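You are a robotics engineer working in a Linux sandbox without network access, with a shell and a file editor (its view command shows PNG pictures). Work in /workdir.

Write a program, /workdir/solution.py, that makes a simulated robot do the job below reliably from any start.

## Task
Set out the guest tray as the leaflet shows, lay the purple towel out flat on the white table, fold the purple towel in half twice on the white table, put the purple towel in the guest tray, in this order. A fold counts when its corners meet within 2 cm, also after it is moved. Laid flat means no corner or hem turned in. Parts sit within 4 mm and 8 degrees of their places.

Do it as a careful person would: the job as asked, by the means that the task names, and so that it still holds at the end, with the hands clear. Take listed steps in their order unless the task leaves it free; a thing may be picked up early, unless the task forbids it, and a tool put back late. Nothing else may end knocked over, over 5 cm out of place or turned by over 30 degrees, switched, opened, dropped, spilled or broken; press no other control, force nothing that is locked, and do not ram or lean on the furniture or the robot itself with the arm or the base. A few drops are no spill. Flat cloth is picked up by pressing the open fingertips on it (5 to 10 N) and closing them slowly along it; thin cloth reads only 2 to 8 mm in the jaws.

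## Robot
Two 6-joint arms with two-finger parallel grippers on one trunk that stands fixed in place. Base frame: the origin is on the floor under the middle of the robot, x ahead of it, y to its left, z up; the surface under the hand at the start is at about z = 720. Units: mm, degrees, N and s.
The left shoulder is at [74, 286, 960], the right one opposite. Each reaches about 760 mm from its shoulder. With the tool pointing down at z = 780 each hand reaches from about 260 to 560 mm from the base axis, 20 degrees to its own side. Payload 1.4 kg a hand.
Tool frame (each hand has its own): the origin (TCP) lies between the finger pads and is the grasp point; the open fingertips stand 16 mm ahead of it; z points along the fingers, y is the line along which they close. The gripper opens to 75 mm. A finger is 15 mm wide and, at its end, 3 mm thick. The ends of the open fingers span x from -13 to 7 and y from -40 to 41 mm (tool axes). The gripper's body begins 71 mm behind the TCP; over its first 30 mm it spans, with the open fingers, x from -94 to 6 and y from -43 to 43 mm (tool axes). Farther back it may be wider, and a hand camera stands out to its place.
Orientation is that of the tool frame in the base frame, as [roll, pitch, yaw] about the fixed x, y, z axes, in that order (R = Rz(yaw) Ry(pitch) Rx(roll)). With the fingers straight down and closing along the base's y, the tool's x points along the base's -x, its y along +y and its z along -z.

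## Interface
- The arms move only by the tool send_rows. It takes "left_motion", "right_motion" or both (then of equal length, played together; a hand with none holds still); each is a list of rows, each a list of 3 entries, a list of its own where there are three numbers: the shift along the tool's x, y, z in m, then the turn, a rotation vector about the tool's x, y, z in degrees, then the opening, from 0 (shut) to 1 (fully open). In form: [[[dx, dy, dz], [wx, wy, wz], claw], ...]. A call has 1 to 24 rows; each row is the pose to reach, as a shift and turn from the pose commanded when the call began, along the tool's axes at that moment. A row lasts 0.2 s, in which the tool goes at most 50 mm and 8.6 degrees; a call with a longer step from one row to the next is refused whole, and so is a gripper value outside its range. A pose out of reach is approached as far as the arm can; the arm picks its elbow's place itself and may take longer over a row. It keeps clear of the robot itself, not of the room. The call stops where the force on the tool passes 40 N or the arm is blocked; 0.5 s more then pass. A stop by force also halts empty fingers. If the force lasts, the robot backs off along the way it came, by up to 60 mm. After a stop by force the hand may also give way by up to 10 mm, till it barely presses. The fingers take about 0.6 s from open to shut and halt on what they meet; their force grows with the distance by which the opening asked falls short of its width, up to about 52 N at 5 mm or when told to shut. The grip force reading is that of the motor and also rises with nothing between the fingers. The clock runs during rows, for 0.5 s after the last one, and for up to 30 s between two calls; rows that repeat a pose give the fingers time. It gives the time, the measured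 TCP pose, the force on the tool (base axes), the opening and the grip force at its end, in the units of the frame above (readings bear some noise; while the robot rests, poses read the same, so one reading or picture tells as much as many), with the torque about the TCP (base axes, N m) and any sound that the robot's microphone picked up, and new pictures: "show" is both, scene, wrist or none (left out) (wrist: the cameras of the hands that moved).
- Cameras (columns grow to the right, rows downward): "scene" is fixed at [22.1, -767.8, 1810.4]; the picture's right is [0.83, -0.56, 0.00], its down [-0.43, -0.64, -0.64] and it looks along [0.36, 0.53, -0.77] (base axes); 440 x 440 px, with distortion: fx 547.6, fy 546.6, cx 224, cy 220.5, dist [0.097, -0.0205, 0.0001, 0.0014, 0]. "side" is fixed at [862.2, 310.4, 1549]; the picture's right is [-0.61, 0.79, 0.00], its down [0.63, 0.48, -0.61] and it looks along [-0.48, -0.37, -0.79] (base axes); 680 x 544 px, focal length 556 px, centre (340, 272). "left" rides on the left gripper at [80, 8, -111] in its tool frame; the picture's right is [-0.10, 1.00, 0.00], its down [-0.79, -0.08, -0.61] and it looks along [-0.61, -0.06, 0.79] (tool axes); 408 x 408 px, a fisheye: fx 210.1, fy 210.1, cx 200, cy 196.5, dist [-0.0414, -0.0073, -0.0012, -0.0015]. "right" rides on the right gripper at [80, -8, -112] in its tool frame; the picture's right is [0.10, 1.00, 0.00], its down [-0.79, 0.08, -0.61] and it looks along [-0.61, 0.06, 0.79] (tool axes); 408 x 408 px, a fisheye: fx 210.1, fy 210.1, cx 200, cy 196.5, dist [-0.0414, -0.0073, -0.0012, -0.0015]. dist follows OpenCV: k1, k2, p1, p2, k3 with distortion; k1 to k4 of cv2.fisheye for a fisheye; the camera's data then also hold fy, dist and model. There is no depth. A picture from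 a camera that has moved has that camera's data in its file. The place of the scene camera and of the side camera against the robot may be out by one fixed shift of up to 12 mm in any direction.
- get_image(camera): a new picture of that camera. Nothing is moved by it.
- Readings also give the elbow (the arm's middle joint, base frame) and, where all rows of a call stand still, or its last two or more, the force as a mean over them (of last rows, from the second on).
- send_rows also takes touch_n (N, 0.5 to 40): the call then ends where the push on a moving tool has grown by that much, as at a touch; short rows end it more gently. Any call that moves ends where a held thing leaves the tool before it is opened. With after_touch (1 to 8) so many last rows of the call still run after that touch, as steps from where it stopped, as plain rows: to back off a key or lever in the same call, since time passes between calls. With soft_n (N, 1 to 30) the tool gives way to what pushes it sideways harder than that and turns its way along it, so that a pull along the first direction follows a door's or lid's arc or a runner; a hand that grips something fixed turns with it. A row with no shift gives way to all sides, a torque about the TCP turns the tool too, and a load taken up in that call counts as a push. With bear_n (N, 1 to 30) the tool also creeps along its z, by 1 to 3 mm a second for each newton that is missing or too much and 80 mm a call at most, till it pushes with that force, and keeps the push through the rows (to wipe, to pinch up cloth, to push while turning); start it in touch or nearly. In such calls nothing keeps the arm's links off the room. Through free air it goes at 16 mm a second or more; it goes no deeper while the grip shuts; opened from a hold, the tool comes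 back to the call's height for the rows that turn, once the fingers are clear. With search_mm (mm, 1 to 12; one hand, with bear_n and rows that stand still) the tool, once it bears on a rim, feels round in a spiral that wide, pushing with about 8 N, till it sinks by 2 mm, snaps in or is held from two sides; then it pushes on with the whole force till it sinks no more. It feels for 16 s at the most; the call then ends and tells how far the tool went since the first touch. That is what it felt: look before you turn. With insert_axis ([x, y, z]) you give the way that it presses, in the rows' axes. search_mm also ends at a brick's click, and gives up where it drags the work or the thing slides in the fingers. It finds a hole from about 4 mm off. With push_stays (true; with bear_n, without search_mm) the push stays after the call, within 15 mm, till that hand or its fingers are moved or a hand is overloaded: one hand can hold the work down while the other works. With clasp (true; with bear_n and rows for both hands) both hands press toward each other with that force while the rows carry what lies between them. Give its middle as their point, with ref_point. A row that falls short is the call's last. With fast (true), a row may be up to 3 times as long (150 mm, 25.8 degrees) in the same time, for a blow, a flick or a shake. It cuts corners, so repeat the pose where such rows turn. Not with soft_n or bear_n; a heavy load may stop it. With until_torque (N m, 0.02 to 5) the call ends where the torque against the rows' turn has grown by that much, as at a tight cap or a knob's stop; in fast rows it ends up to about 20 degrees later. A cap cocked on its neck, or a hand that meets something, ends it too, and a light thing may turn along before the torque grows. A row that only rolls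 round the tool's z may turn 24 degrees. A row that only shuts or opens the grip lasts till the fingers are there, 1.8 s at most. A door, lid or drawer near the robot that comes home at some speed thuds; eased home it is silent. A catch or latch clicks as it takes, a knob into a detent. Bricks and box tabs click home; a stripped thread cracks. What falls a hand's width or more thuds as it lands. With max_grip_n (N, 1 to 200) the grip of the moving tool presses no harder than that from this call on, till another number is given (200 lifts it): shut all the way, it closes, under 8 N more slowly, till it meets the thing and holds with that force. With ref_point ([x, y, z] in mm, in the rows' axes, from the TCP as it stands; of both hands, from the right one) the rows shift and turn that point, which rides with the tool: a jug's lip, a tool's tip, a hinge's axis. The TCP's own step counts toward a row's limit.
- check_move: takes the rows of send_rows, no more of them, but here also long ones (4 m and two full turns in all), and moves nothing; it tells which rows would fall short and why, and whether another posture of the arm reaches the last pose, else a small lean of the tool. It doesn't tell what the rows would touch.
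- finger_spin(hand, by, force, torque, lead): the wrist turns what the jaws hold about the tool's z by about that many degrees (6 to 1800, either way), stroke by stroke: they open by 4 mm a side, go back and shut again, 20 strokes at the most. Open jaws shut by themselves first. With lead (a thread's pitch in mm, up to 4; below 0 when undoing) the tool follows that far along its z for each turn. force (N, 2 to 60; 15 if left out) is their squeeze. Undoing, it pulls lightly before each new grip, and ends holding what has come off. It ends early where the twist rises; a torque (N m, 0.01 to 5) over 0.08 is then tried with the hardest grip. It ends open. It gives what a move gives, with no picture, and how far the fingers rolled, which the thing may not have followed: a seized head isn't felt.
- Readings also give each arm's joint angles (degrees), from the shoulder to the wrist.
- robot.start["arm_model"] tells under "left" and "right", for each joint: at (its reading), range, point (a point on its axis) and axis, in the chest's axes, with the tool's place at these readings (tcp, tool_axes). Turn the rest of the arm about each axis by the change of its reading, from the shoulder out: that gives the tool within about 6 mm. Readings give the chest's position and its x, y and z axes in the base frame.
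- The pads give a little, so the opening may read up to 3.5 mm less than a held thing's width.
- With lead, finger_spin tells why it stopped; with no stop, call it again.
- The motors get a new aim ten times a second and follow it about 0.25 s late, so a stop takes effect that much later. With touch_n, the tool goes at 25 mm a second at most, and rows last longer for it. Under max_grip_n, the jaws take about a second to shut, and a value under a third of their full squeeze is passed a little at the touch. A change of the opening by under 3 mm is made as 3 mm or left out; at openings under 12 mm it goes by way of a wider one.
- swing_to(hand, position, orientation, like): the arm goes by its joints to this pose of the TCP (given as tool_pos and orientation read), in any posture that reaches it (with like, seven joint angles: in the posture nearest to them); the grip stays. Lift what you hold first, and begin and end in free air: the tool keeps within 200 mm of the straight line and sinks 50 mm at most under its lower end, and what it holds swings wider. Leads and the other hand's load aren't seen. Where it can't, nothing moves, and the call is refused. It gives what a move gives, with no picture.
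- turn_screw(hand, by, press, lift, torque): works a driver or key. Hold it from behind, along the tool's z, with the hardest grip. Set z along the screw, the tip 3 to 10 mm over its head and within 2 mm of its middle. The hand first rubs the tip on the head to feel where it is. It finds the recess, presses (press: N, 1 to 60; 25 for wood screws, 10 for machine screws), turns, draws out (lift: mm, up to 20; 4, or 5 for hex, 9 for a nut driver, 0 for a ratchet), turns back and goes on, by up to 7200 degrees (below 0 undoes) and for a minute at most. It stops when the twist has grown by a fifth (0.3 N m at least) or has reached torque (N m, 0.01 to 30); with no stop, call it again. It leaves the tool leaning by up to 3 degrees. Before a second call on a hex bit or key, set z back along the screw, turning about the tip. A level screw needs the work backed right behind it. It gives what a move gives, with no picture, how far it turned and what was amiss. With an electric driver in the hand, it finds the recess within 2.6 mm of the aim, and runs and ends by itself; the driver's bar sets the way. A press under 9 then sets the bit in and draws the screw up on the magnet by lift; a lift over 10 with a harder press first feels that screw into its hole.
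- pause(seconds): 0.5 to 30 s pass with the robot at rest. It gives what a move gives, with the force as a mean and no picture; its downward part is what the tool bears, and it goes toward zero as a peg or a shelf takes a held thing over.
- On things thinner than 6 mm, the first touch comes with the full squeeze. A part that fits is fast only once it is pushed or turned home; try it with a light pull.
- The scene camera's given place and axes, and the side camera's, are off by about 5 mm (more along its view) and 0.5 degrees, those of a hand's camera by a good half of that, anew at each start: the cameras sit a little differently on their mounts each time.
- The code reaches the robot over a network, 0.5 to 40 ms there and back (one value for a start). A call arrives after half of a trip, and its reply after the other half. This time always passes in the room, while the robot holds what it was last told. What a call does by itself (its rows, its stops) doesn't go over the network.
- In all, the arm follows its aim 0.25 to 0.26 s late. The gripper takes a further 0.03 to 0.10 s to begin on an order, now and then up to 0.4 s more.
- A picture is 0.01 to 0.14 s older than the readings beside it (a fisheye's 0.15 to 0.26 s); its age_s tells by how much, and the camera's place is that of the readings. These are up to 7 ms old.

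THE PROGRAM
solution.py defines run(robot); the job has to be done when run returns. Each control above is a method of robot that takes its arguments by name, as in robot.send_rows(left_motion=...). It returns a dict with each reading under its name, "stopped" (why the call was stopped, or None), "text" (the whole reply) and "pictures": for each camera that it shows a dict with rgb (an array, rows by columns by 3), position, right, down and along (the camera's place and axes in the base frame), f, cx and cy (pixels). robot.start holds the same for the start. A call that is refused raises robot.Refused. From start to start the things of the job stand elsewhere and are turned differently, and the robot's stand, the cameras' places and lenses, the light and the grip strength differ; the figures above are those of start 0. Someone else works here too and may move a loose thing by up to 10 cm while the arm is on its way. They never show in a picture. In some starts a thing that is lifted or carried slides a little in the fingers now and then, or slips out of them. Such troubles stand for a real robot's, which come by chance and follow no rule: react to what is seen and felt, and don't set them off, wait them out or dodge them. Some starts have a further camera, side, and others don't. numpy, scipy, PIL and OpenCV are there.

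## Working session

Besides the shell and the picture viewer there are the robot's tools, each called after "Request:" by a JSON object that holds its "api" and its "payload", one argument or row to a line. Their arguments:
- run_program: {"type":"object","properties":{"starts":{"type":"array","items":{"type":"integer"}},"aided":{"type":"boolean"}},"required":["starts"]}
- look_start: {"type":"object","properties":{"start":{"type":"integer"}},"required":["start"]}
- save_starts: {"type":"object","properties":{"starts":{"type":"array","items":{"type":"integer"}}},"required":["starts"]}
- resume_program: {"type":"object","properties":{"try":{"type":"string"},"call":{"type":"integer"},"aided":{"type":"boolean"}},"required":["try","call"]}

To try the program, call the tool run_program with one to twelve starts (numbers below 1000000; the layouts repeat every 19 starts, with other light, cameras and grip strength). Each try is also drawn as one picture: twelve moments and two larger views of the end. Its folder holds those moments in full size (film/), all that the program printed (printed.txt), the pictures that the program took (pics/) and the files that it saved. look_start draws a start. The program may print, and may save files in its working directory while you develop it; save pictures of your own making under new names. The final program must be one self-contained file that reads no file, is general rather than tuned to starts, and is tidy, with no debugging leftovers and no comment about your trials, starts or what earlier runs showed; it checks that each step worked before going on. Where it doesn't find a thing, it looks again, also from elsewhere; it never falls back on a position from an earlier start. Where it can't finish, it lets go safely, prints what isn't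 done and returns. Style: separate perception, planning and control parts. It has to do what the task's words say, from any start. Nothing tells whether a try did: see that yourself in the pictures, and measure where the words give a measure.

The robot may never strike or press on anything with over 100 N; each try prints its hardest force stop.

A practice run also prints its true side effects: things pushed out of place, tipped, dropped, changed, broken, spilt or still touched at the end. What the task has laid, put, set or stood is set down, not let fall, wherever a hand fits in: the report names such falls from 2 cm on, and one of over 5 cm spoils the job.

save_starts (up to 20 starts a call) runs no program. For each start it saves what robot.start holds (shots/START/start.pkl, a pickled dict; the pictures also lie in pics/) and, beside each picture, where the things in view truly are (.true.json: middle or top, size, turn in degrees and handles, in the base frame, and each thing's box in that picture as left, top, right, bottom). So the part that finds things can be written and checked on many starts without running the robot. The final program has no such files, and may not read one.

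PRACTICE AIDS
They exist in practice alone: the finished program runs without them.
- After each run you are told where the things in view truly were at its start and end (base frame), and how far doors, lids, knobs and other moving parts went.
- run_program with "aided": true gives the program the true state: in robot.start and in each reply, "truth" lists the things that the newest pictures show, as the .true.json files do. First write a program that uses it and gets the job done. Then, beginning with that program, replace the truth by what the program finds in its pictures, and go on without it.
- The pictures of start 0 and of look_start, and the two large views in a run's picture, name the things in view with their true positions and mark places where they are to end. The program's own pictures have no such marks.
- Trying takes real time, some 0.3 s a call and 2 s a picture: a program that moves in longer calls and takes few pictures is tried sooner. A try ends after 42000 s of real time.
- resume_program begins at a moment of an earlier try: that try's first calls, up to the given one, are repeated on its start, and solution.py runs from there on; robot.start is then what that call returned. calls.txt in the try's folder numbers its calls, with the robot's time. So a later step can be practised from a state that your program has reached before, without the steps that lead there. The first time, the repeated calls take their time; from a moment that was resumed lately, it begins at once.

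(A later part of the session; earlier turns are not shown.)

```bash
cd /workdir && ls && wc -l src/*.py && cat src/m_towel.py
```

```text
build.py
dbg.py
dry.py
dsum.sh
ed.py
exp
lastrun.py
lib.py
pics
pics.py
runs
shots
solution.py
src
start0
t1.py
t10.py
t100.py
t101.py
t102.py
t103.py
t104.py
t105.py
t106.py
t107.py
t108.py
t109.py
t11.py
t110.py
t111.py
t112.py
t113.py
t114.py
t115.py
t116.py
t12.py
t13.py
t14.py
t15.py
t16.py
t17.py
t18.py
t2.py
t20.py
t21.py
t22.py
t23.py
t24.py
t25.py
t26.py
t27.py
t28.py
t29.py
t3.py
t30.py
t31.py
t32.py
t33.py
t34.py
t35.py
t36.py
t37.py
t38.py
t39.py
t4.py
t40.py
t41.py
t42.py
t43.py
t44.py
t45.py
t46.py
t47.py
t48.py
t49.py
t5.py
t50.py
t51.py
t52.py
t53.py
t54.py
t55.py
t6.py
t60.py
t61.py
t62.py
t63.py
t64.py
t65.py
t66.py
t67.py
t68.py
t69.py
t7.py
t70.py
t71.py
t72.py
t73.py
t74.py
t75.py
t76.py
t77.py
t78.py
t8.py
t80.py
t81.py
t82.py
t83.py
t84.py
t85.py
t86.py
t87.py
t88.py
t89.py
t9.py
t90.py
t91.py
t92.py
t93.py
t94.py
t95.py
t96.py
t97.py
t98.py
t99.py
tmp
tools_mont.py
    96 src/a_geometry.py
    38 src/b_shapes.py
    90 src/b_shapes_parts.py
   182 src/c_camera.py
   100 src/d_tray.py
   241 src/e_parts.py
   162 src/f_towel.py
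   126 src/g_kinematics.py
    55 src/h_plan.py
   188 src/i0_part_plan.py
   309 src/i_towel_plan.py
   226 src/j_control.py
   100 src/k_scene.py
   341 src/l_parts.py
   315 src/m_towel.py
    28 src/z_run.py
  2597 total


# =============================================================================
# The job: the towel
# =============================================================================

PULL_PRESS = 5.0
TOUCH_PRESS = 2.0
PRESSED_LAYER = 3.0


class TowelWork:
    """The left hand looks at the towel and draws it over the table; both hands fold and carry it.

    `towel` is its outline as it was last seen.
    """

    def __init__(self, body, scene):
        self.body, self.scene = body, scene
        self.left, self.right = body.left, body.right
        self.towel = None

    def place(self):
        return Workplace(self.scene.board)

    # The steps

    def lay_flat(self):
        trace("variant", self.place.board_side)  #dev
        self.park_right()
        for _ in range(8):
            self.survey(1)
            pulls = flattening_pulls(self.towel, self.place)
            if not pulls:
                return
            self.draw(next((pull for pull in pulls if pull.room(self.left.model) > 3), pulls[-1]), 1)
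        raise Trouble("the towel doesn't lie flat")

    def fold_twice(self):
        self.stage("FLAT")  #dev
        self.fold(FirstFold, TOWEL_LENGTH / 2, TOWEL_WIDTH)
        self.stage("FOLD1")  #dev
        self.turn(next_turn, 2)
        self.stage("TURNED")  #dev
        self.fold(SecondFold, TOWEL_WIDTH / 2, TOWEL_LENGTH / 2)

    def put_in_tray(self):
        self.stage("FOLD2")  #dev
        self.turn(next_stack_turn, 4)
        self.stage("STACKED")  #dev
        carry = self.take_edge(lambda: Carry(self.towel, self.place, self.bay, self.left, self.right))
        self.note("held")  #dev
        self.go(carry.way_over(), stride=22, swing=6, dwell=2)
        self.note("over")  #dev
        self.go(carry.way_down(), stride=14, swing=5, dwell=1)
        self.note("down")  #dev
        self.press(carry.at_rest(), PULL_PRESS)
        self.spread(carry.at_rest(carry.follow), carry.opening)
        self.rise(carry.arms, 110)
        self.scene.bay_taken = True
        self.part_hands()
        self.stage("END")  #dev
        self.check_bay()

    def let_go(self):
        """Lowers what the fingers still have, opens them, and takes the hands up."""
        arms = [self.left, self.right]
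        holding = [arm for arm in arms if arm.aim.opening == 0 and arm.width > 1.5]
        if holding:
            self.body.shift(holding, UP * (TRAY_TOP - min(arm.tip[2] for arm in holding)), touch_n=8.0)
            self.body.jaws(holding, 50)
        for arm in arms:
            arm.move(Pose(np.maximum(arm.pose.p, (300, -np.inf, 880)), arm.pose.R), stride=20, press=0)

    # Looking

    @property
    def bay(self):
        return self.scene.tray @ Pose(at_height(BAY, TRAY_FLOOR))

    def survey(self, layers):
        """The left hand looks at the towel from above; once more from higher up if need be."""
        arm, views = self.left, []
        for z, sideways in ((930, 0), (990, 50), (990, -50)):
            for x in sorted(self.place.viewpoints[layers], key=lambda x: abs(x - arm.pose.p[0])):
                y = self.place.middle + (30 if layers < 2 else 0) + sideways
                self.go({arm: [in_reach(arm.model, (x, y, z), 0.0)]}, opening=0, dwell=2)
                views.append(self.scene.look(arm))
            self.towel = find_towel(ClothSight(*views), TABLE + layers * LAYER, *self.place.bounds)
            if self.towel is not None:
                trace("survey", self.towel.corners.astype(int).tolist(), self.towel.lengths, self.towel.widths, truth=True)  #dev
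                return
        raise Trouble("the towel isn't found")

    def find_corners(self, edge, ends):
        """Each hand looks closely at the corner that it is to pinch; tells whether any was seen."""
        seen = False
        for end in ends:
            corner = ClothSight(end.arm.picture()).corner(end.corner, -edge.inward(end), edge.side(end), edge.top, 22.0, edge.hems)
            trace("corner", end.corner, corner, truth=True)  #dev
            if corner is not None:
                end.corner, seen = corner, True
        return seen

    def find_goals(self, fold, reach):
        """Each hand looks at the corner that its own is to meet; gives what they saw."""
        sights = {}
        for end in fold.ends:
            sights[end] = ClothSight(end.arm.picture())
            corner = sights[end].corner(end.goal, fold.way, fold.side(end), fold.top, reach, fold.hems)
            trace("goal", end.goal, corner, truth=end is fold.ends[-1])  #dev
            if corner is not None:
                end.goal = corner
        fold.square_to_goals()
        return sights

    def check_bay(self):
        arm, bay = self.right, self.bay
        self.go({arm: [in_reach(arm.model, bay.outward((30, -20, 190)), 20.0)]}, opening=0, dwell=2)
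        towel = find_towel(ClothSight(self.scene.look(arm)), TRAY_FLOOR + 4 * LAYER, bay.p[:2] - 190, bay.p[:2] + 190)
        towel and trace("bay", towel.corners - bay.p[:2], towel.lengths, towel.widths)  #dev
        if towel is None or (np.abs(towel.corners - bay.p[:2]) > BAY_HALF + 15).any():
            raise Trouble("the towel isn't seen to lie in its bay")

    # Moving

    def go(self, goals, **options):
        ended = self.body.move(goals, **options)
        if ended and not ("out of reach" in ended and all(norm(arm.pose.p - own[-1].p) < 12 for arm, own in goals.items())):
            raise Trouble(f"a move ended early ({ended})")
        return ended

    def rise(self, arms, height, **options):
        self.go({arm: [arm.stand.shifted(UP * height)] for arm in arms}, **options)

    def park_right(self):
        arm = self.right
        back = arm.pose.p + at_height(unit((arm.model.base - arm.pose.p)[:2]) * 30, 0)
        up = in_reach(arm.model, at_height(back, max(back[2], 890)), swing_of(arm.model, arm.pose))
        self.go({arm: [up] + way_between(arm.model, up, in_reach(arm.model, (330, self.place.board_side - 190, 920), 50.0))})

    def part_hands(self):
        left, right = self.left, self.right
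        self.go({left: [in_reach(left.model, left.pose.p + vec(0, 140, 30), -90.0, 25.0)],
                 right: [in_reach(right.model, right.pose.p + vec(0, -50, 30), 90.0, 15.0)]})
        self.go({left: [in_reach(left.model, (330, self.place.board_side + 240, 930), 0.0)]})

    def press(self, poses, force):
        """Sets the fingertips down lightly at these poses, and then presses with about this force."""
        self.go({arm: [pose] for arm, pose in poses.items()}, rows=3, dwell=1, press=TOUCH_PRESS)
        trace("touched", *[(arm.tip, arm.force) for arm in poses])  #dev
        for _ in range(3):
            ended = self.go({arm: [at_level(pose, arm.pose.p[2] - 1)] for arm, pose in poses.items()}, rows=2, press=force)
            trace("pressed", *[(arm.tip, arm.force) for arm in poses])  #dev
            if ended or all(abs(arm.force[2] - force) < 2.5 or abs(arm.pose.p[2] - 1 - arm.stand.p[2]) < 1 for arm in poses):
                return

    # Drawing the towel over the table

    def draw(self, pull, layers):
        arm = self.left
        touch = pull.poses(arm.model, TABLE + 2 * layers)[0]
        self.go({arm: [touch.shifted(UP * 70), touch.shifted(UP * 14)]}, opening=FULL_OPENING)
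        self.press({arm: touch}, PULL_PRESS)
        z = TABLE + 2 * layers + arm.stand.p[2] - touch.p[2]
        ended = arm.move(*pull.poses(arm.model, z)[1:], stride=20, swing=4, dwell=1)
        trace("drawn", *[(s[0], round(s[1])) for s in (pull.stations[0], pull.stations[-1])], arm.tip, arm.force, "z", round(z))  #dev
        self.rise([arm], 12 if ended else 6, rows=2, press=0)
        self.rise([arm], 50)

    def turn(self, next_pull, layers):
        for _ in range(7):
            pull = next_pull(self.towel, self.place)
            if pull is None:
                return
            self.draw(pull, layers)
            self.survey(layers)
        raise Trouble("the towel doesn't come round")

    # Pinching

    def take_edge(self, plan):
        """Pinches the edge that plan() gives, wherever the towel is by then, and gives that edge."""
        edge = self.come_to(plan())
        if edge.layers < 4 and not self.find_corners(edge, edge.ends):
            self.rise(edge.arms, 60)
            self.park_right()
            self.survey(edge.layers)
            edge = self.come_to(plan())
            self.find_corners(edge, edge.ends)
        if edge.layers == 1:
            self.feel_table(edge)
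        ends = edge.ends
        for _ in range(6):
            self.stand_on(edge, ends, edge.force)
            self.pinch({end.arm: [edge.shut_pose(end)] for end in ends}, edge.force)
            for end in ends:
                end.pinched = end.arm.pose
            ends = [end for end in ends if end.arm.width < end.least]
            if not ends and edge.layers == 4 and self.leaves_a_layer(edge):
                ends = [edge.hem_end]
            if not ends:
                return edge
            self.rise([end.arm for end in ends], -3, rows=2, press=PULL_PRESS)
            self.spread({end.arm: edge.pinch_pose(end) for end in ends}, edge.opening)
            if edge.layers < 4:
                self.find_corners(edge, ends)
            for end in ends:
                end.tilt = min(end.tilt + 3, 19.0)
        raise Trouble("the towel's edge isn't in the fingers")

    def come_to(self, edge):
        for end in reversed(edge.ends):
            self.go({end.arm: [edge.pinch_pose(end).shifted(UP * 80)]}, opening=edge.opening)
        self.go({end.arm: [edge.pinch_pose(end).shifted(UP * 30)] for end in edge.ends}, dwell=2)
        return edge

    def stand_on(self, edge, ends, force):
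        poses = {end.arm: edge.pinch_pose(end) for end in ends}
        self.go({arm: [pose.shifted(UP * 12)] for arm, pose in poses.items()}, rows=2)
        self.body.settle({arm: pose.shifted(UP * 12) for arm, pose in poses.items()}, tolerance=2.0, tries=1)
        self.press(poses, force)

    def feel_table(self, edge):
        """The cameras see the corners aslant, so they place them well only once the hands have felt how high they are."""
        self.stand_on(edge, edge.ends, edge.force)
        for arm in edge.arms:
            trace("touch", arm.side, round(arm.tip[2], 1), arm.force)  #dev
            if arm.force[2] > 4:
                arm.learn_touch(TABLE + PRESSED_LAYER)
        self.rise(edge.arms, 7, rows=2, press=0)
        self.go({end.arm: [edge.pinch_pose(end).shifted(UP * 30)] for end in edge.ends}, dwell=2)
        self.find_corners(edge, edge.ends)

    def leaves_a_layer(self, carry):
        """Lifts the hems to see if one of them stays on the table; if so, the others are laid back on it."""
        end = carry.hem_end
        self.go({end.arm: [carry.peeled()]}, stride=15, dwell=2)
        share = np.nanmean(np.r_[ClothSight(self.left.picture()).purple(carry.under_hems(), TABLE + LAYER), 0.0])
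        trace("peeled", round(share * 100), end.arm.width, truth=True)  #dev
        if share < 0.35 and end.arm.width >= end.least:
            return False
        self.go({end.arm: [end.pinched]}, stride=15, dwell=1)
        return True

    def pinch(self, goals, force):
        """Shuts the pressed fingertips slowly, while the hands move to their goals."""
        arms = list(goals)
        for _ in range(3):
            rows = max(2, round(max(arm.aim.opening for arm in arms) / 8))
            if not self.body.move(goals, rows=rows, dwell=1, opening=0, press=force):
                break
            for arm in arms:
                arm.aim.opening = arm.width
        trace("pinched", *[(arm.tip, arm.force, arm.width) for arm in arms])  #dev
        self.body.shift(arms, UP * 4, rows=2, opening=0, press=0)

    def spread(self, poses, opening):
        """Undoes a pinch: the fingers open while they press, back to where they stood, and rise."""
        self.go({arm: [at_level(pose, arm.stand.p[2])] for arm, pose in poses.items()}, rows=7, dwell=1, opening=opening)
        trace("spread", *[(arm.tip, arm.force) for arm in poses])  #dev
        self.rise(list(poses), 7, rows=2, press=0)
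        self.go({arm: [pose.shifted(UP * 32)] for arm, pose in poses.items()}, dwell=2)

    # Folding

    def fold(self, kind, length, width):
        """Makes a fold of this kind, after which the towel has to be about so long and wide."""
        fold = self.take_edge(lambda: kind(self.towel, self.left, self.right))
        self.go(fold.raised(self.towel.middle), stride=24, swing=6, dwell=2)
        self.find_goals(fold, 45.0)
        self.go({end.arm: fold.arc(end) for end in fold.ends}, stride=22, swing=6, dwell=2)
        sights = self.find_goals(fold, 26.0)
        if kind is FirstFold:
            self.line_up_stripes(fold, sights)
        lows = {end.arm: fold.pose(end, end.short, 15.5) for end in fold.ends}
        self.go({arm: [pose] for arm, pose in lows.items()}, rows=3, dwell=2)
        self.body.settle(lows, tolerance=2.0, tries=1)
        trace("low", *[(arm.pose.p - pose.p) for arm, pose in lows.items()])  #dev
        self.unroll(fold)
        self.park_right()
        self.survey(2 * fold.layers)
        if np.abs(np.r_[self.towel.lengths - length, self.towel.widths - width]).max() > 45:
            raise Trouble("the towel isn't folded in half")

    def line_up_stripes(self, fold, sights):
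        """Draws the hovering hem on till the stripes of its layer are nearly over those of the lower one."""
        for tries_left in (2, 1, 0):
            missing = {end: fold.shortfall(end, self.stripe_distance(fold, end, sights[end])) for end in fold.ends}
            trace("short", *[(round(missing[end], 1), round(fold.to_go(end))) for end in fold.ends])  #dev
            short = {end: fold.to_go(end) - np.clip(missing[end], -8, 20) for end in fold.ends}
            if max(missing.values()) < 8 or not tries_left:
                break
            self.go({end.arm: [fold.pose(end, short[end] + max(3.0, -missing[end]), fold.hover)] for end in fold.ends}, rows=2, dwell=1)
            sights = self.find_goals(fold, 14.0)
        for end in fold.ends:
            end.short += short[end]

    def stripe_distance(self, fold, end, sight):
        """From the goal to the upper layer's second stripe behind its hem; the fold's loop tells which one that is."""
        inside = end.goal - fold.side(end) * 45
        loop = sight.edge(inside - fold.way * fold.length / 2, -fold.way, 60.0, fold.top + 3, 30.0)
        expected = 2 * STRIPE_PITCH + (1.6 * (4 - loop.beyond(inside) - fold.length / 2) if loop else 15)
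        stripe = sight.stripe(inside - fold.way * expected, fold.way, 60.0, fold.top + 6, 24.0)
        return stripe and stripe.beyond(inside)

    def unroll(self, fold):
        """Opens the fingers with the trailing one at rest, then lets that one sweep the tuck open."""
        self.go({arm: [arm.pose.shifted(at_height(fold.way * 22, 4))] for arm in fold.arms}, rows=4, dwell=1, opening=44)
        self.go({arm: [arm.pose.shifted(at_height(fold.way * 15, up)) for up in (22, 110)] for arm in fold.arms}, stride=20)
    def note(self, tag):  #dev
        L, R = self.left, self.right; L.picture(); trace(tag, R.tip, R.width, L.tip, L.width, L.force, R.force, truth=True)  #dev
    def stage(self, tag):  #dev
        REC[0].towel(tag); tag in ('FLAT', 'FOLD1', 'TURNED', 'FOLD2', 'STACKED') and REC[0].state(self.body, self.scene)  #dev
```

```bash
cd /workdir && cat src/i_towel_plan.py && cat exp/e39.py
```

```text
# =============================================================================
# Planning: the towel
# =============================================================================


def turned(way, degrees):
    return turn([0, 0, degrees])[:2, :2] @ way


class Workplace:
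    """Where the towel is worked on: left of the board, clear of the robot, in reach of both hands."""

    def __init__(self, board):
        self.board_side = board.p[1] + BOARD_HALF[1]
        self.right = float(np.clip(20.0, self.board_side + 45, self.board_side + 100))
        self.middle = self.right + TOWEL_WIDTH / 2
        self.near = max(240.0, board.p[0] - BOARD_HALF[0] - 10)
        self.far = 682.0
        self.turned = vec(428.0, self.middle - 20)
        self.right_hand_far = self.board_side < 25
        self.stacked = vec(self.near + (115 if self.right_hand_far else 130), max(self.board_side + 118, 75.0))
        self.stacked_heading = -15.0 if self.right_hand_far else 15.0
        self.viewpoints = {1: (340, 520), 2: (350, 480), 4: (405,)}
        self.bounds = vec(130.0, self.board_side - 120), vec(800.0, self.board_side + 520)


class Pull:
    """Fingertips pressed on the cloth draw it along. They begin at `start`, and each leg adds stations."""

    def __init__(self, start, yaw):
        self.stations = [(start, yaw)]

    def by(self, shift, swing=0.0):
        start, yaw = self.stations[-1]
        count = math.ceil(max(norm(shift) / 45, abs(swing) / 12))
        self.stations += [(start + shift * k / count, yaw + swing * k / count) for k in range(1, count + 1)]
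        return self

    def around(self, lever, swing):
        """Swings about the point that lies `lever` from the fingers."""
        start, yaw = self.stations[-1]
        for angle in np.linspace(0, swing, math.ceil(abs(swing) / 12) + 1)[1:]:
            self.stations.append((start + lever - turned(lever, angle), yaw + angle))
        return self

    def poses(self, model, z):
        poses = []
        for place, yaw in self.stations:
            clear_of_body = min(0.0, (place[0] - 295) * 0.3) * max(0.0, math.cos(math.radians(yaw)))
            poses.append(tips_level_at(model, at_height(place, z), yaw, clear_of_body))
        return poses

    def room(self, model):
        return min(model.room(pose) for pose in self.poses(model, TABLE))


def flattening_pulls(towel, place):
    """Pulls that take the towel further toward lying flat in its place, the best first; none once it does."""
    far, near = (towel.far_right + towel.far_left) / 2, (towel.near_right + towel.near_left) / 2
    far_way = -left_of(unit(towel.far_left - towel.far_right))
    near_way = -left_of(unit(towel.near_left - towel.near_right))
    slack = TOWEL_LENGTH - towel.lengths
    misplaced = (min(towel.near_right[0], towel.near_left[0]) < 218 or towel.near_right[0] > place.near + 75
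                 or abs(heading(near_way)) > 14 or not -30 < near[1] - place.middle < 45)
    if slack.max() < 14 and not misplaced:
        return []
    ends = [(far - far_way * 22, far_way, vec(place.far - 22, place.middle + 10)),
            (near + near_way * 22, near_way, vec(place.near + 10, place.middle))]
    to_place = [Pull(start, heading(way)).by(end - start, -heading(way)) for start, way, end in ends[0 if place.far - far[0] > 30 else 1:]]
    if slack.min() > 40 or misplaced:
        return to_place
    side = towel.left * (1 if slack[1] > slack[0] else -1)
    pulls = []
    for aside in (80, 40):
        for corners, way, limit in (((towel.near_right, towel.near_left), -towel.ahead, place.near + 10),
                                    ((towel.far_right, towel.far_left), towel.ahead, place.far - 22)):
            along = unit(corners[1] - corners[0]) * np.sign(side @ towel.left)
            start = (corners[0] + corners[1]) / 2 + along * aside - way * 22
            length = min(slack.max() + 25, (limit - start[0]) / way[0])
            pulls += [(length * share + aside / 4, Pull(start, heading(towel.ahead)).by(way * length * share))
                      for share in (1.0, 0.7) if length * share > 15]
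    return [pull for _, pull in sorted(pulls, key=lambda pull: -pull[0])] + to_place


def tow(towel, swing, target):
    """The pull that turns the towel by `swing` and takes its middle nearest to the target.

    Drawn by one edge, the cloth follows like a trailer: it stays flat, and turns about a point beyond its middle.
    """
    choices = []
    for way, half in zip((towel.ahead, towel.left, -towel.ahead, -towel.left), np.tile(towel.half, 2)):
        hitch = half - 30
        if hitch < 55 and abs(swing) > 20:
            continue
        pivot = 0.32 * norm(towel.half) ** 2 / hitch
        rest = target - towel.middle - pivot * (turned(way, swing) - way)
        drawn = way * np.clip(rest @ way, 0, 140)
        yaw = wrap(heading(way) + swing / 2 + 20, 180) - 20 - swing / 2
        choices.append((norm(rest - drawn), Pull(towel.middle + way * hitch, yaw).by(drawn).around(-way * (hitch + pivot), swing)))
    return min(choices, key=lambda choice: choice[0])[1]


def next_turn(towel, place):
    """The pull that takes the doubled towel further toward lying with its hems on the right; None once it does."""
    across_stripes = towel.ahead if towel.hems[0] else towel.left
    swing = -45 - wrap(heading(across_stripes) + 45, 180)
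    if abs(swing) > 65:
        return tow(towel, swing / 2, towel.middle + vec(38 if swing < 0 else -5, 90))
    off = towel.middle - place.turned
    if abs(swing) < 14 and min(towel.near_left[0], towel.near_right[0]) > 262 and off[0] < 50 and abs(off[1]) < 38:
        return None
    return tow(towel, swing, place.turned)


def next_stack_turn(towel, place):
    """The pull that takes the folded towel further toward lying with its hems farthest; None once it does."""
    across_stripes = towel.ahead if towel.hems[0] else towel.left
    swing = 45 - wrap(heading(across_stripes) - place.stacked_heading + 45, 180)
    if abs(swing) > 50:
        return tow(towel, swing / 2, place.stacked + vec(25, 25))
    off = towel.middle - place.stacked
    if abs(swing) < 9 and -9 < off[0] < 25 and -16 < off[1] < 22:
        return None
    return tow(towel, swing, place.stacked)


@dataclass(eq=False)
class End:
    """A corner of the towel beside which a hand pinches, and how the hand stands there."""

    arm: object
    corner: np.ndarray
    flank: int              # 1 for a corner on the left, -1 on the right
    yaw: float
    lean: float
    inset: float            # from the corner along the edge to the fingers
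    least: float            # the opening at which the fingers hold every layer
    tilt: float = 0.0       # lowers the finger that stands on the table
    tip_over: float = 0.0   # more tilt that keeps it there while the fingers shut
    inward: int = 1         # 1 at the near edge, -1 at the far one
    drift: float = 0.0      # how far to the left of its goal the corner is aimed
    short: float = 0.0      # how far before its goal the hand stops
    goal: np.ndarray = None
    pinched: Pose = None


class Edge:
    """The towel is pinched beside two corners: one finger stands on the table and one on the cloth, `bite`
    from the edge, and they shut on the tuck that rises between them."""

    def __init__(self, towel, layers, ends, bite, opening):
        self.layers, self.ends, self.bite, self.opening = layers, ends, bite, opening
        self.arms, self.hems, self.way = [end.arm for end in ends], towel.hems, towel.ahead
        self.top = TABLE + layers * LAYER
        self.follow, self.force = opening / 4, 8.0

    def side(self, end):
        return left_of(self.way) * end.flank

    def inward(self, end):
        return self.way * end.inward

    def yaw(self, end):
        return heading(self.way) + end.yaw

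    def pinch_pose(self, end, shut=False):
        middle = end.corner + self.inward(end) * (self.bite - self.opening / 2 + shut * self.follow) - self.side(end) * end.inset
        level = TABLE + 1 + 0.42 * self.opening * math.sin(math.radians(end.tilt))
        tilt = self.inward(end) * (end.tilt + shut * end.tip_over)
        return tips_level_at(end.arm.model, at_height(middle, level), self.yaw(end), end.lean, tilt)

    def shut_pose(self, end):
        """Where the hand goes while it shuts, from the height at which it has come to stand."""
        return self.pinch_pose(end, True).shifted(UP * (end.arm.stand.p[2] - self.pinch_pose(end).p[2]))


class Fold(Edge):
    """The near edge is lifted and laid over onto the far edge. Its tucks unroll the way that it is carried."""

    length = hover = line = None

    @property
    def free(self):
        return self.length / 2 - self.bite

    def raised(self, middle):
        """Poses that lift the edge and draw the rest of the cloth till its middle is near the fold's line."""
        middle = middle + self.way * (self.line - middle[0]) / self.way[0]
        span = norm(self.ends[0].arm.tip[:2] - self.ends[1].arm.tip[:2]) + sum(end.inset for end in self.ends)
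        poses = {}
        for end in self.ends:
            place = middle - self.way * 38 + self.side(end) * (span / 2 - end.inset)
            end.goal = place + self.way * (self.length / 2 + 38) + self.side(end) * end.inset
            high = tips_at(end.arm.model, at_height(place, TABLE + 1.42 * self.free - 19), self.yaw(end), end.lean)
            poses[end.arm] = [end.arm.pose.shifted(UP * 30), high]
        return poses

    def square_to_goals(self):
        self.way = left_of(unit(self.ends[0].goal - self.ends[1].goal))

    def to_go(self, end):
        return (end.goal - end.arm.tip[:2]) @ self.way

    def pose(self, end, short, height):
        place = end.goal - self.way * short - self.side(end) * end.inset + left_of(self.way) * end.drift
        return tips_at(end.arm.model, at_height(place, self.top + height), self.yaw(end), end.lean)

    def arc(self, end, slack=0.0):
        """Keeps the lifted cloth just slack enough that the fold doesn't roll beyond the middle."""
        heights = np.linspace(self.free, self.hover, 4)
        return [self.pose(end, height + self.bite + spare + slack, height) for height, spare in zip(heights, (22, 4, -8, -17))]


class FirstFold(Fold):
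    """Hem onto hem. The upper layer becomes the inside of the second fold and has the shorter way round it,
    so its right corner is laid a little inside the lower one."""

    length, hover, line = TOWEL_LENGTH, 58.0, 292.0

    def __init__(self, towel, left, right):
        super().__init__(towel, 1, [End(right, towel.near_right, -1, 90.0, 12.0, 30.0, 1.5, drift=9.0, short=-14.5),
                                    End(left, towel.near_left, 1, 90.0, 0.0, 20.0, 1.5, drift=-1.0, short=-12.0)], 30.0, 48.0)

    def shortfall(self, end, stripe):
        """By how much the hovering hem would miss its goal: by the hand's place, and by the stripe behind it."""
        by_hand = self.to_go(end) - (43.0 if end.flank > 0 else 55.0)
        if stripe is None:
            return by_hand
        trust, bulge = (0.85, 7.0) if end.flank > 0 else (0.4, 3.0)
        return by_hand + trust * (stripe - 2 * STRIPE_PITCH - bulge - by_hand)


class SecondFold(Fold):
    """Across the doubled towel, whose hems lie on the right. The hands lean apart to fit beside each other."""

    length, hover, line = TOWEL_WIDTH, 48.0, 312.0

    def __init__(self, towel, left, right):
        super().__init__(towel, 2, [End(right, towel.near_right, -1, 90.0, 25.0, 26.0, 5.0, tilt=8.0, drift=-2.0, short=39.0),
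                                    End(left, towel.near_left, 1, 90.0, -20.0, 26.0, 5.0, tilt=8.0, drift=-1.0, short=38.0)], 44.0, 62.0)

    def arc(self, end, slack=0.0):
        return super().arc(end, slack + (3.0 if end.flank > 0 else 8.0))


class Carry(Edge):
    """The folded towel is pinched at both its ends beside its open side, and carried between the hands like a
    stretcher. Only its closed side hangs down, so the layers can't shift at the corners.

    It is lifted toward that side and set down away from it, so that what hangs always trails. The hands lean
    apart to keep one's wrist clear of the other's forearm; the right one stands up again beside the bottles.
    """

    INSET, TILT = 42.0, 7.0
    HANGING = TOWEL_WIDTH / 2 - INSET
    FIRST_TOUCH, REST = -68.0, 72.0 - INSET

    def __init__(self, towel, place, bay, left, right):
        leans = ((12, 27, 8), (25, 35, 35)) if place.right_hand_far else ((28, 32, 8), (20, 25, 22))
        self.leans = dict(zip((right, left), leans))
        ends = [End(arm, towel.far_left, 1, yaw, self.leans[arm][0], self.INSET, 6.0, tilt=13.0, tip_over=15.0, inward=-1) if far else
                End(arm, towel.near_left, 1, yaw, self.leans[arm][0], self.INSET, 6.0, tilt=5.0 if arm is left else 9.0)
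                for arm, yaw, far in ((right, 90.0, place.right_hand_far), (left, -90.0, not place.right_hand_far))]
        super().__init__(towel, 4, ends, 48.0, 62.0)
        self.follow = (self.opening - 12) * 0.45
        self.bay, self.span = bay, None
        self.hem_end = min(ends, key=lambda end: end.inward)

    def peeled(self):
        """The hand at the hems, so far up that a layer which it has missed is seen lying on the table."""
        end = self.hem_end
        return end.pinched.shifted(at_height(self.inward(end) * 12 - self.side(end) * 20, 55))

    def under_hems(self):
        end = self.hem_end
        return np.array([end.corner + self.inward(end) * u - self.side(end) * v for u in range(15, 50, 5) for v in range(8, 24, 5)])

    def held(self, end, point, yaw, lean, reach=tips_at):
        return reach(end.arm.model, point, yaw + end.yaw, lean, direction(yaw) * end.inward * self.TILT)

    def in_bay(self, end, along, height, spread=0.0):
        """The hand over the bay, from where the towel first touches (1) to where it rests (0)."""
        point = self.bay.outward((-end.inward * (self.span / 2 + spread), self.REST + along * (self.FIRST_TOUCH - self.REST), height))
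        _, carrying, resting = self.leans[end.arm]
        return self.held(end, point, self.bay.yaw, resting + along * (carrying - resting), tips_at if along > 0.5 else tips_level_at)

    def way_over(self):
        tips = {end: end.pinched.outward(UP * FINGERTIP) for end in self.ends}
        self.span = -sum(tip[:2] @ self.inward(end) for end, tip in tips.items())
        ways = {}
        for end in self.ends:
            lifts = [at_height(-self.side(end) * aside, up) * self.HANGING for aside, up in ((0.22, 0.55), (0.5, 0.85), (0.75, 1.2), (0.75, 1.65))]
            leans = np.linspace(lean_of(end.pinched), self.leans[end.arm][1], len(lifts))
            ways[end.arm] = [self.held(end, tips[end] + lift, heading(self.way), lean) for lift, lean in zip(lifts, leans)]
            ways[end.arm].append(self.in_bay(end, 1.0, 1.5 * self.HANGING))
        return ways

    def way_down(self):
        return {end.arm: [self.in_bay(end, along, up * self.HANGING) for along, up in ((1.0, 1.05), (0.62, 0.72), (0.25, 0.4), (0.0, 0.2))]
                for end in self.ends}

    def at_rest(self, spread=0.0):
        return {end.arm: self.in_bay(end, 0.0, 7.0, spread) for end in self.ends}


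def at_level(pose, z):
    return Pose(at_height(pose.p, z), pose.R)
import glob
VAR = {'A': (13, 0, 48, 62), 'B': (13, 15, 48, 62), 'E': (13, 0, 55, 62), 'D': (13, 15, 55, 68)}
def towel_only(robot):
    rec = Recorder(robot); REC[:] = [rec]; rec.fake = getattr(type(robot), 'fake', False)
    if rec.fake: fake_all(rec)
    body = Body(rec); scene = Scene(body); towel = TowelWork(body, scene); scene.get_ready()
    old = sorted(glob.glob(f'/workdir/runs/045_start{START}/state*.pkl'), key=lambda f: int(f.split('state')[-1][:-4]))
    if old and not rec.fake:
        S = pickle.load(open(old[0], 'rb')); m = body.right.model; say('inject', len(m.sightings), len(S['right'][6]), scene.first.p - S['tray'][0], scene.tray.p - scene.first.p)
        m.sightings = S['right'][6]; m.shift_sightings(scene.tray.p - S['tray'][0])
    return rec, body, scene, towel
def finish(rec, towel, *steps):
    try:
        for step in steps: step()
    except (Trouble, rec.Refused) as t: rec.mark('STOPPED', t); towel.let_go()
    rec.mark('DONE'); rec.flush_view()
def experiment(robot):
    rec, body, scene, towel = towel_only(robot)
    seq = ['BAEB', 'ABDB', 'EDAB', 'BEDB'][START % 4]; count = [0]; stand, leaves = towel.stand_on, towel.leaves_a_layer
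    def stand_on(edge, ends, force):
        if edge.layers == 4:
            v = seq[min(count[0], 3)]; e = edge.hem_end; e.tilt, e.tip_over, edge.bite, edge.opening = VAR[v]; edge.follow = (edge.opening - 12) * .45
            if count[0]: towel.left.picture()
            count[0] += 1; trace('TRIAL', v, e.arm.side, truth=True); body.jaws([x.arm for x in ends], edge.opening)
        stand(edge, ends, force)
    def leaves_a_layer(carry):
        if leaves(carry): return True
        if count[0] < 4: towel.go({carry.hem_end.arm: [carry.hem_end.pinched]}, stride=15, dwell=1); return True
        return False
    towel.stand_on, towel.leaves_a_layer = stand_on, leaves_a_layer
    finish(rec, towel, towel.lay_flat, towel.fold_twice, towel.put_in_tray)
```

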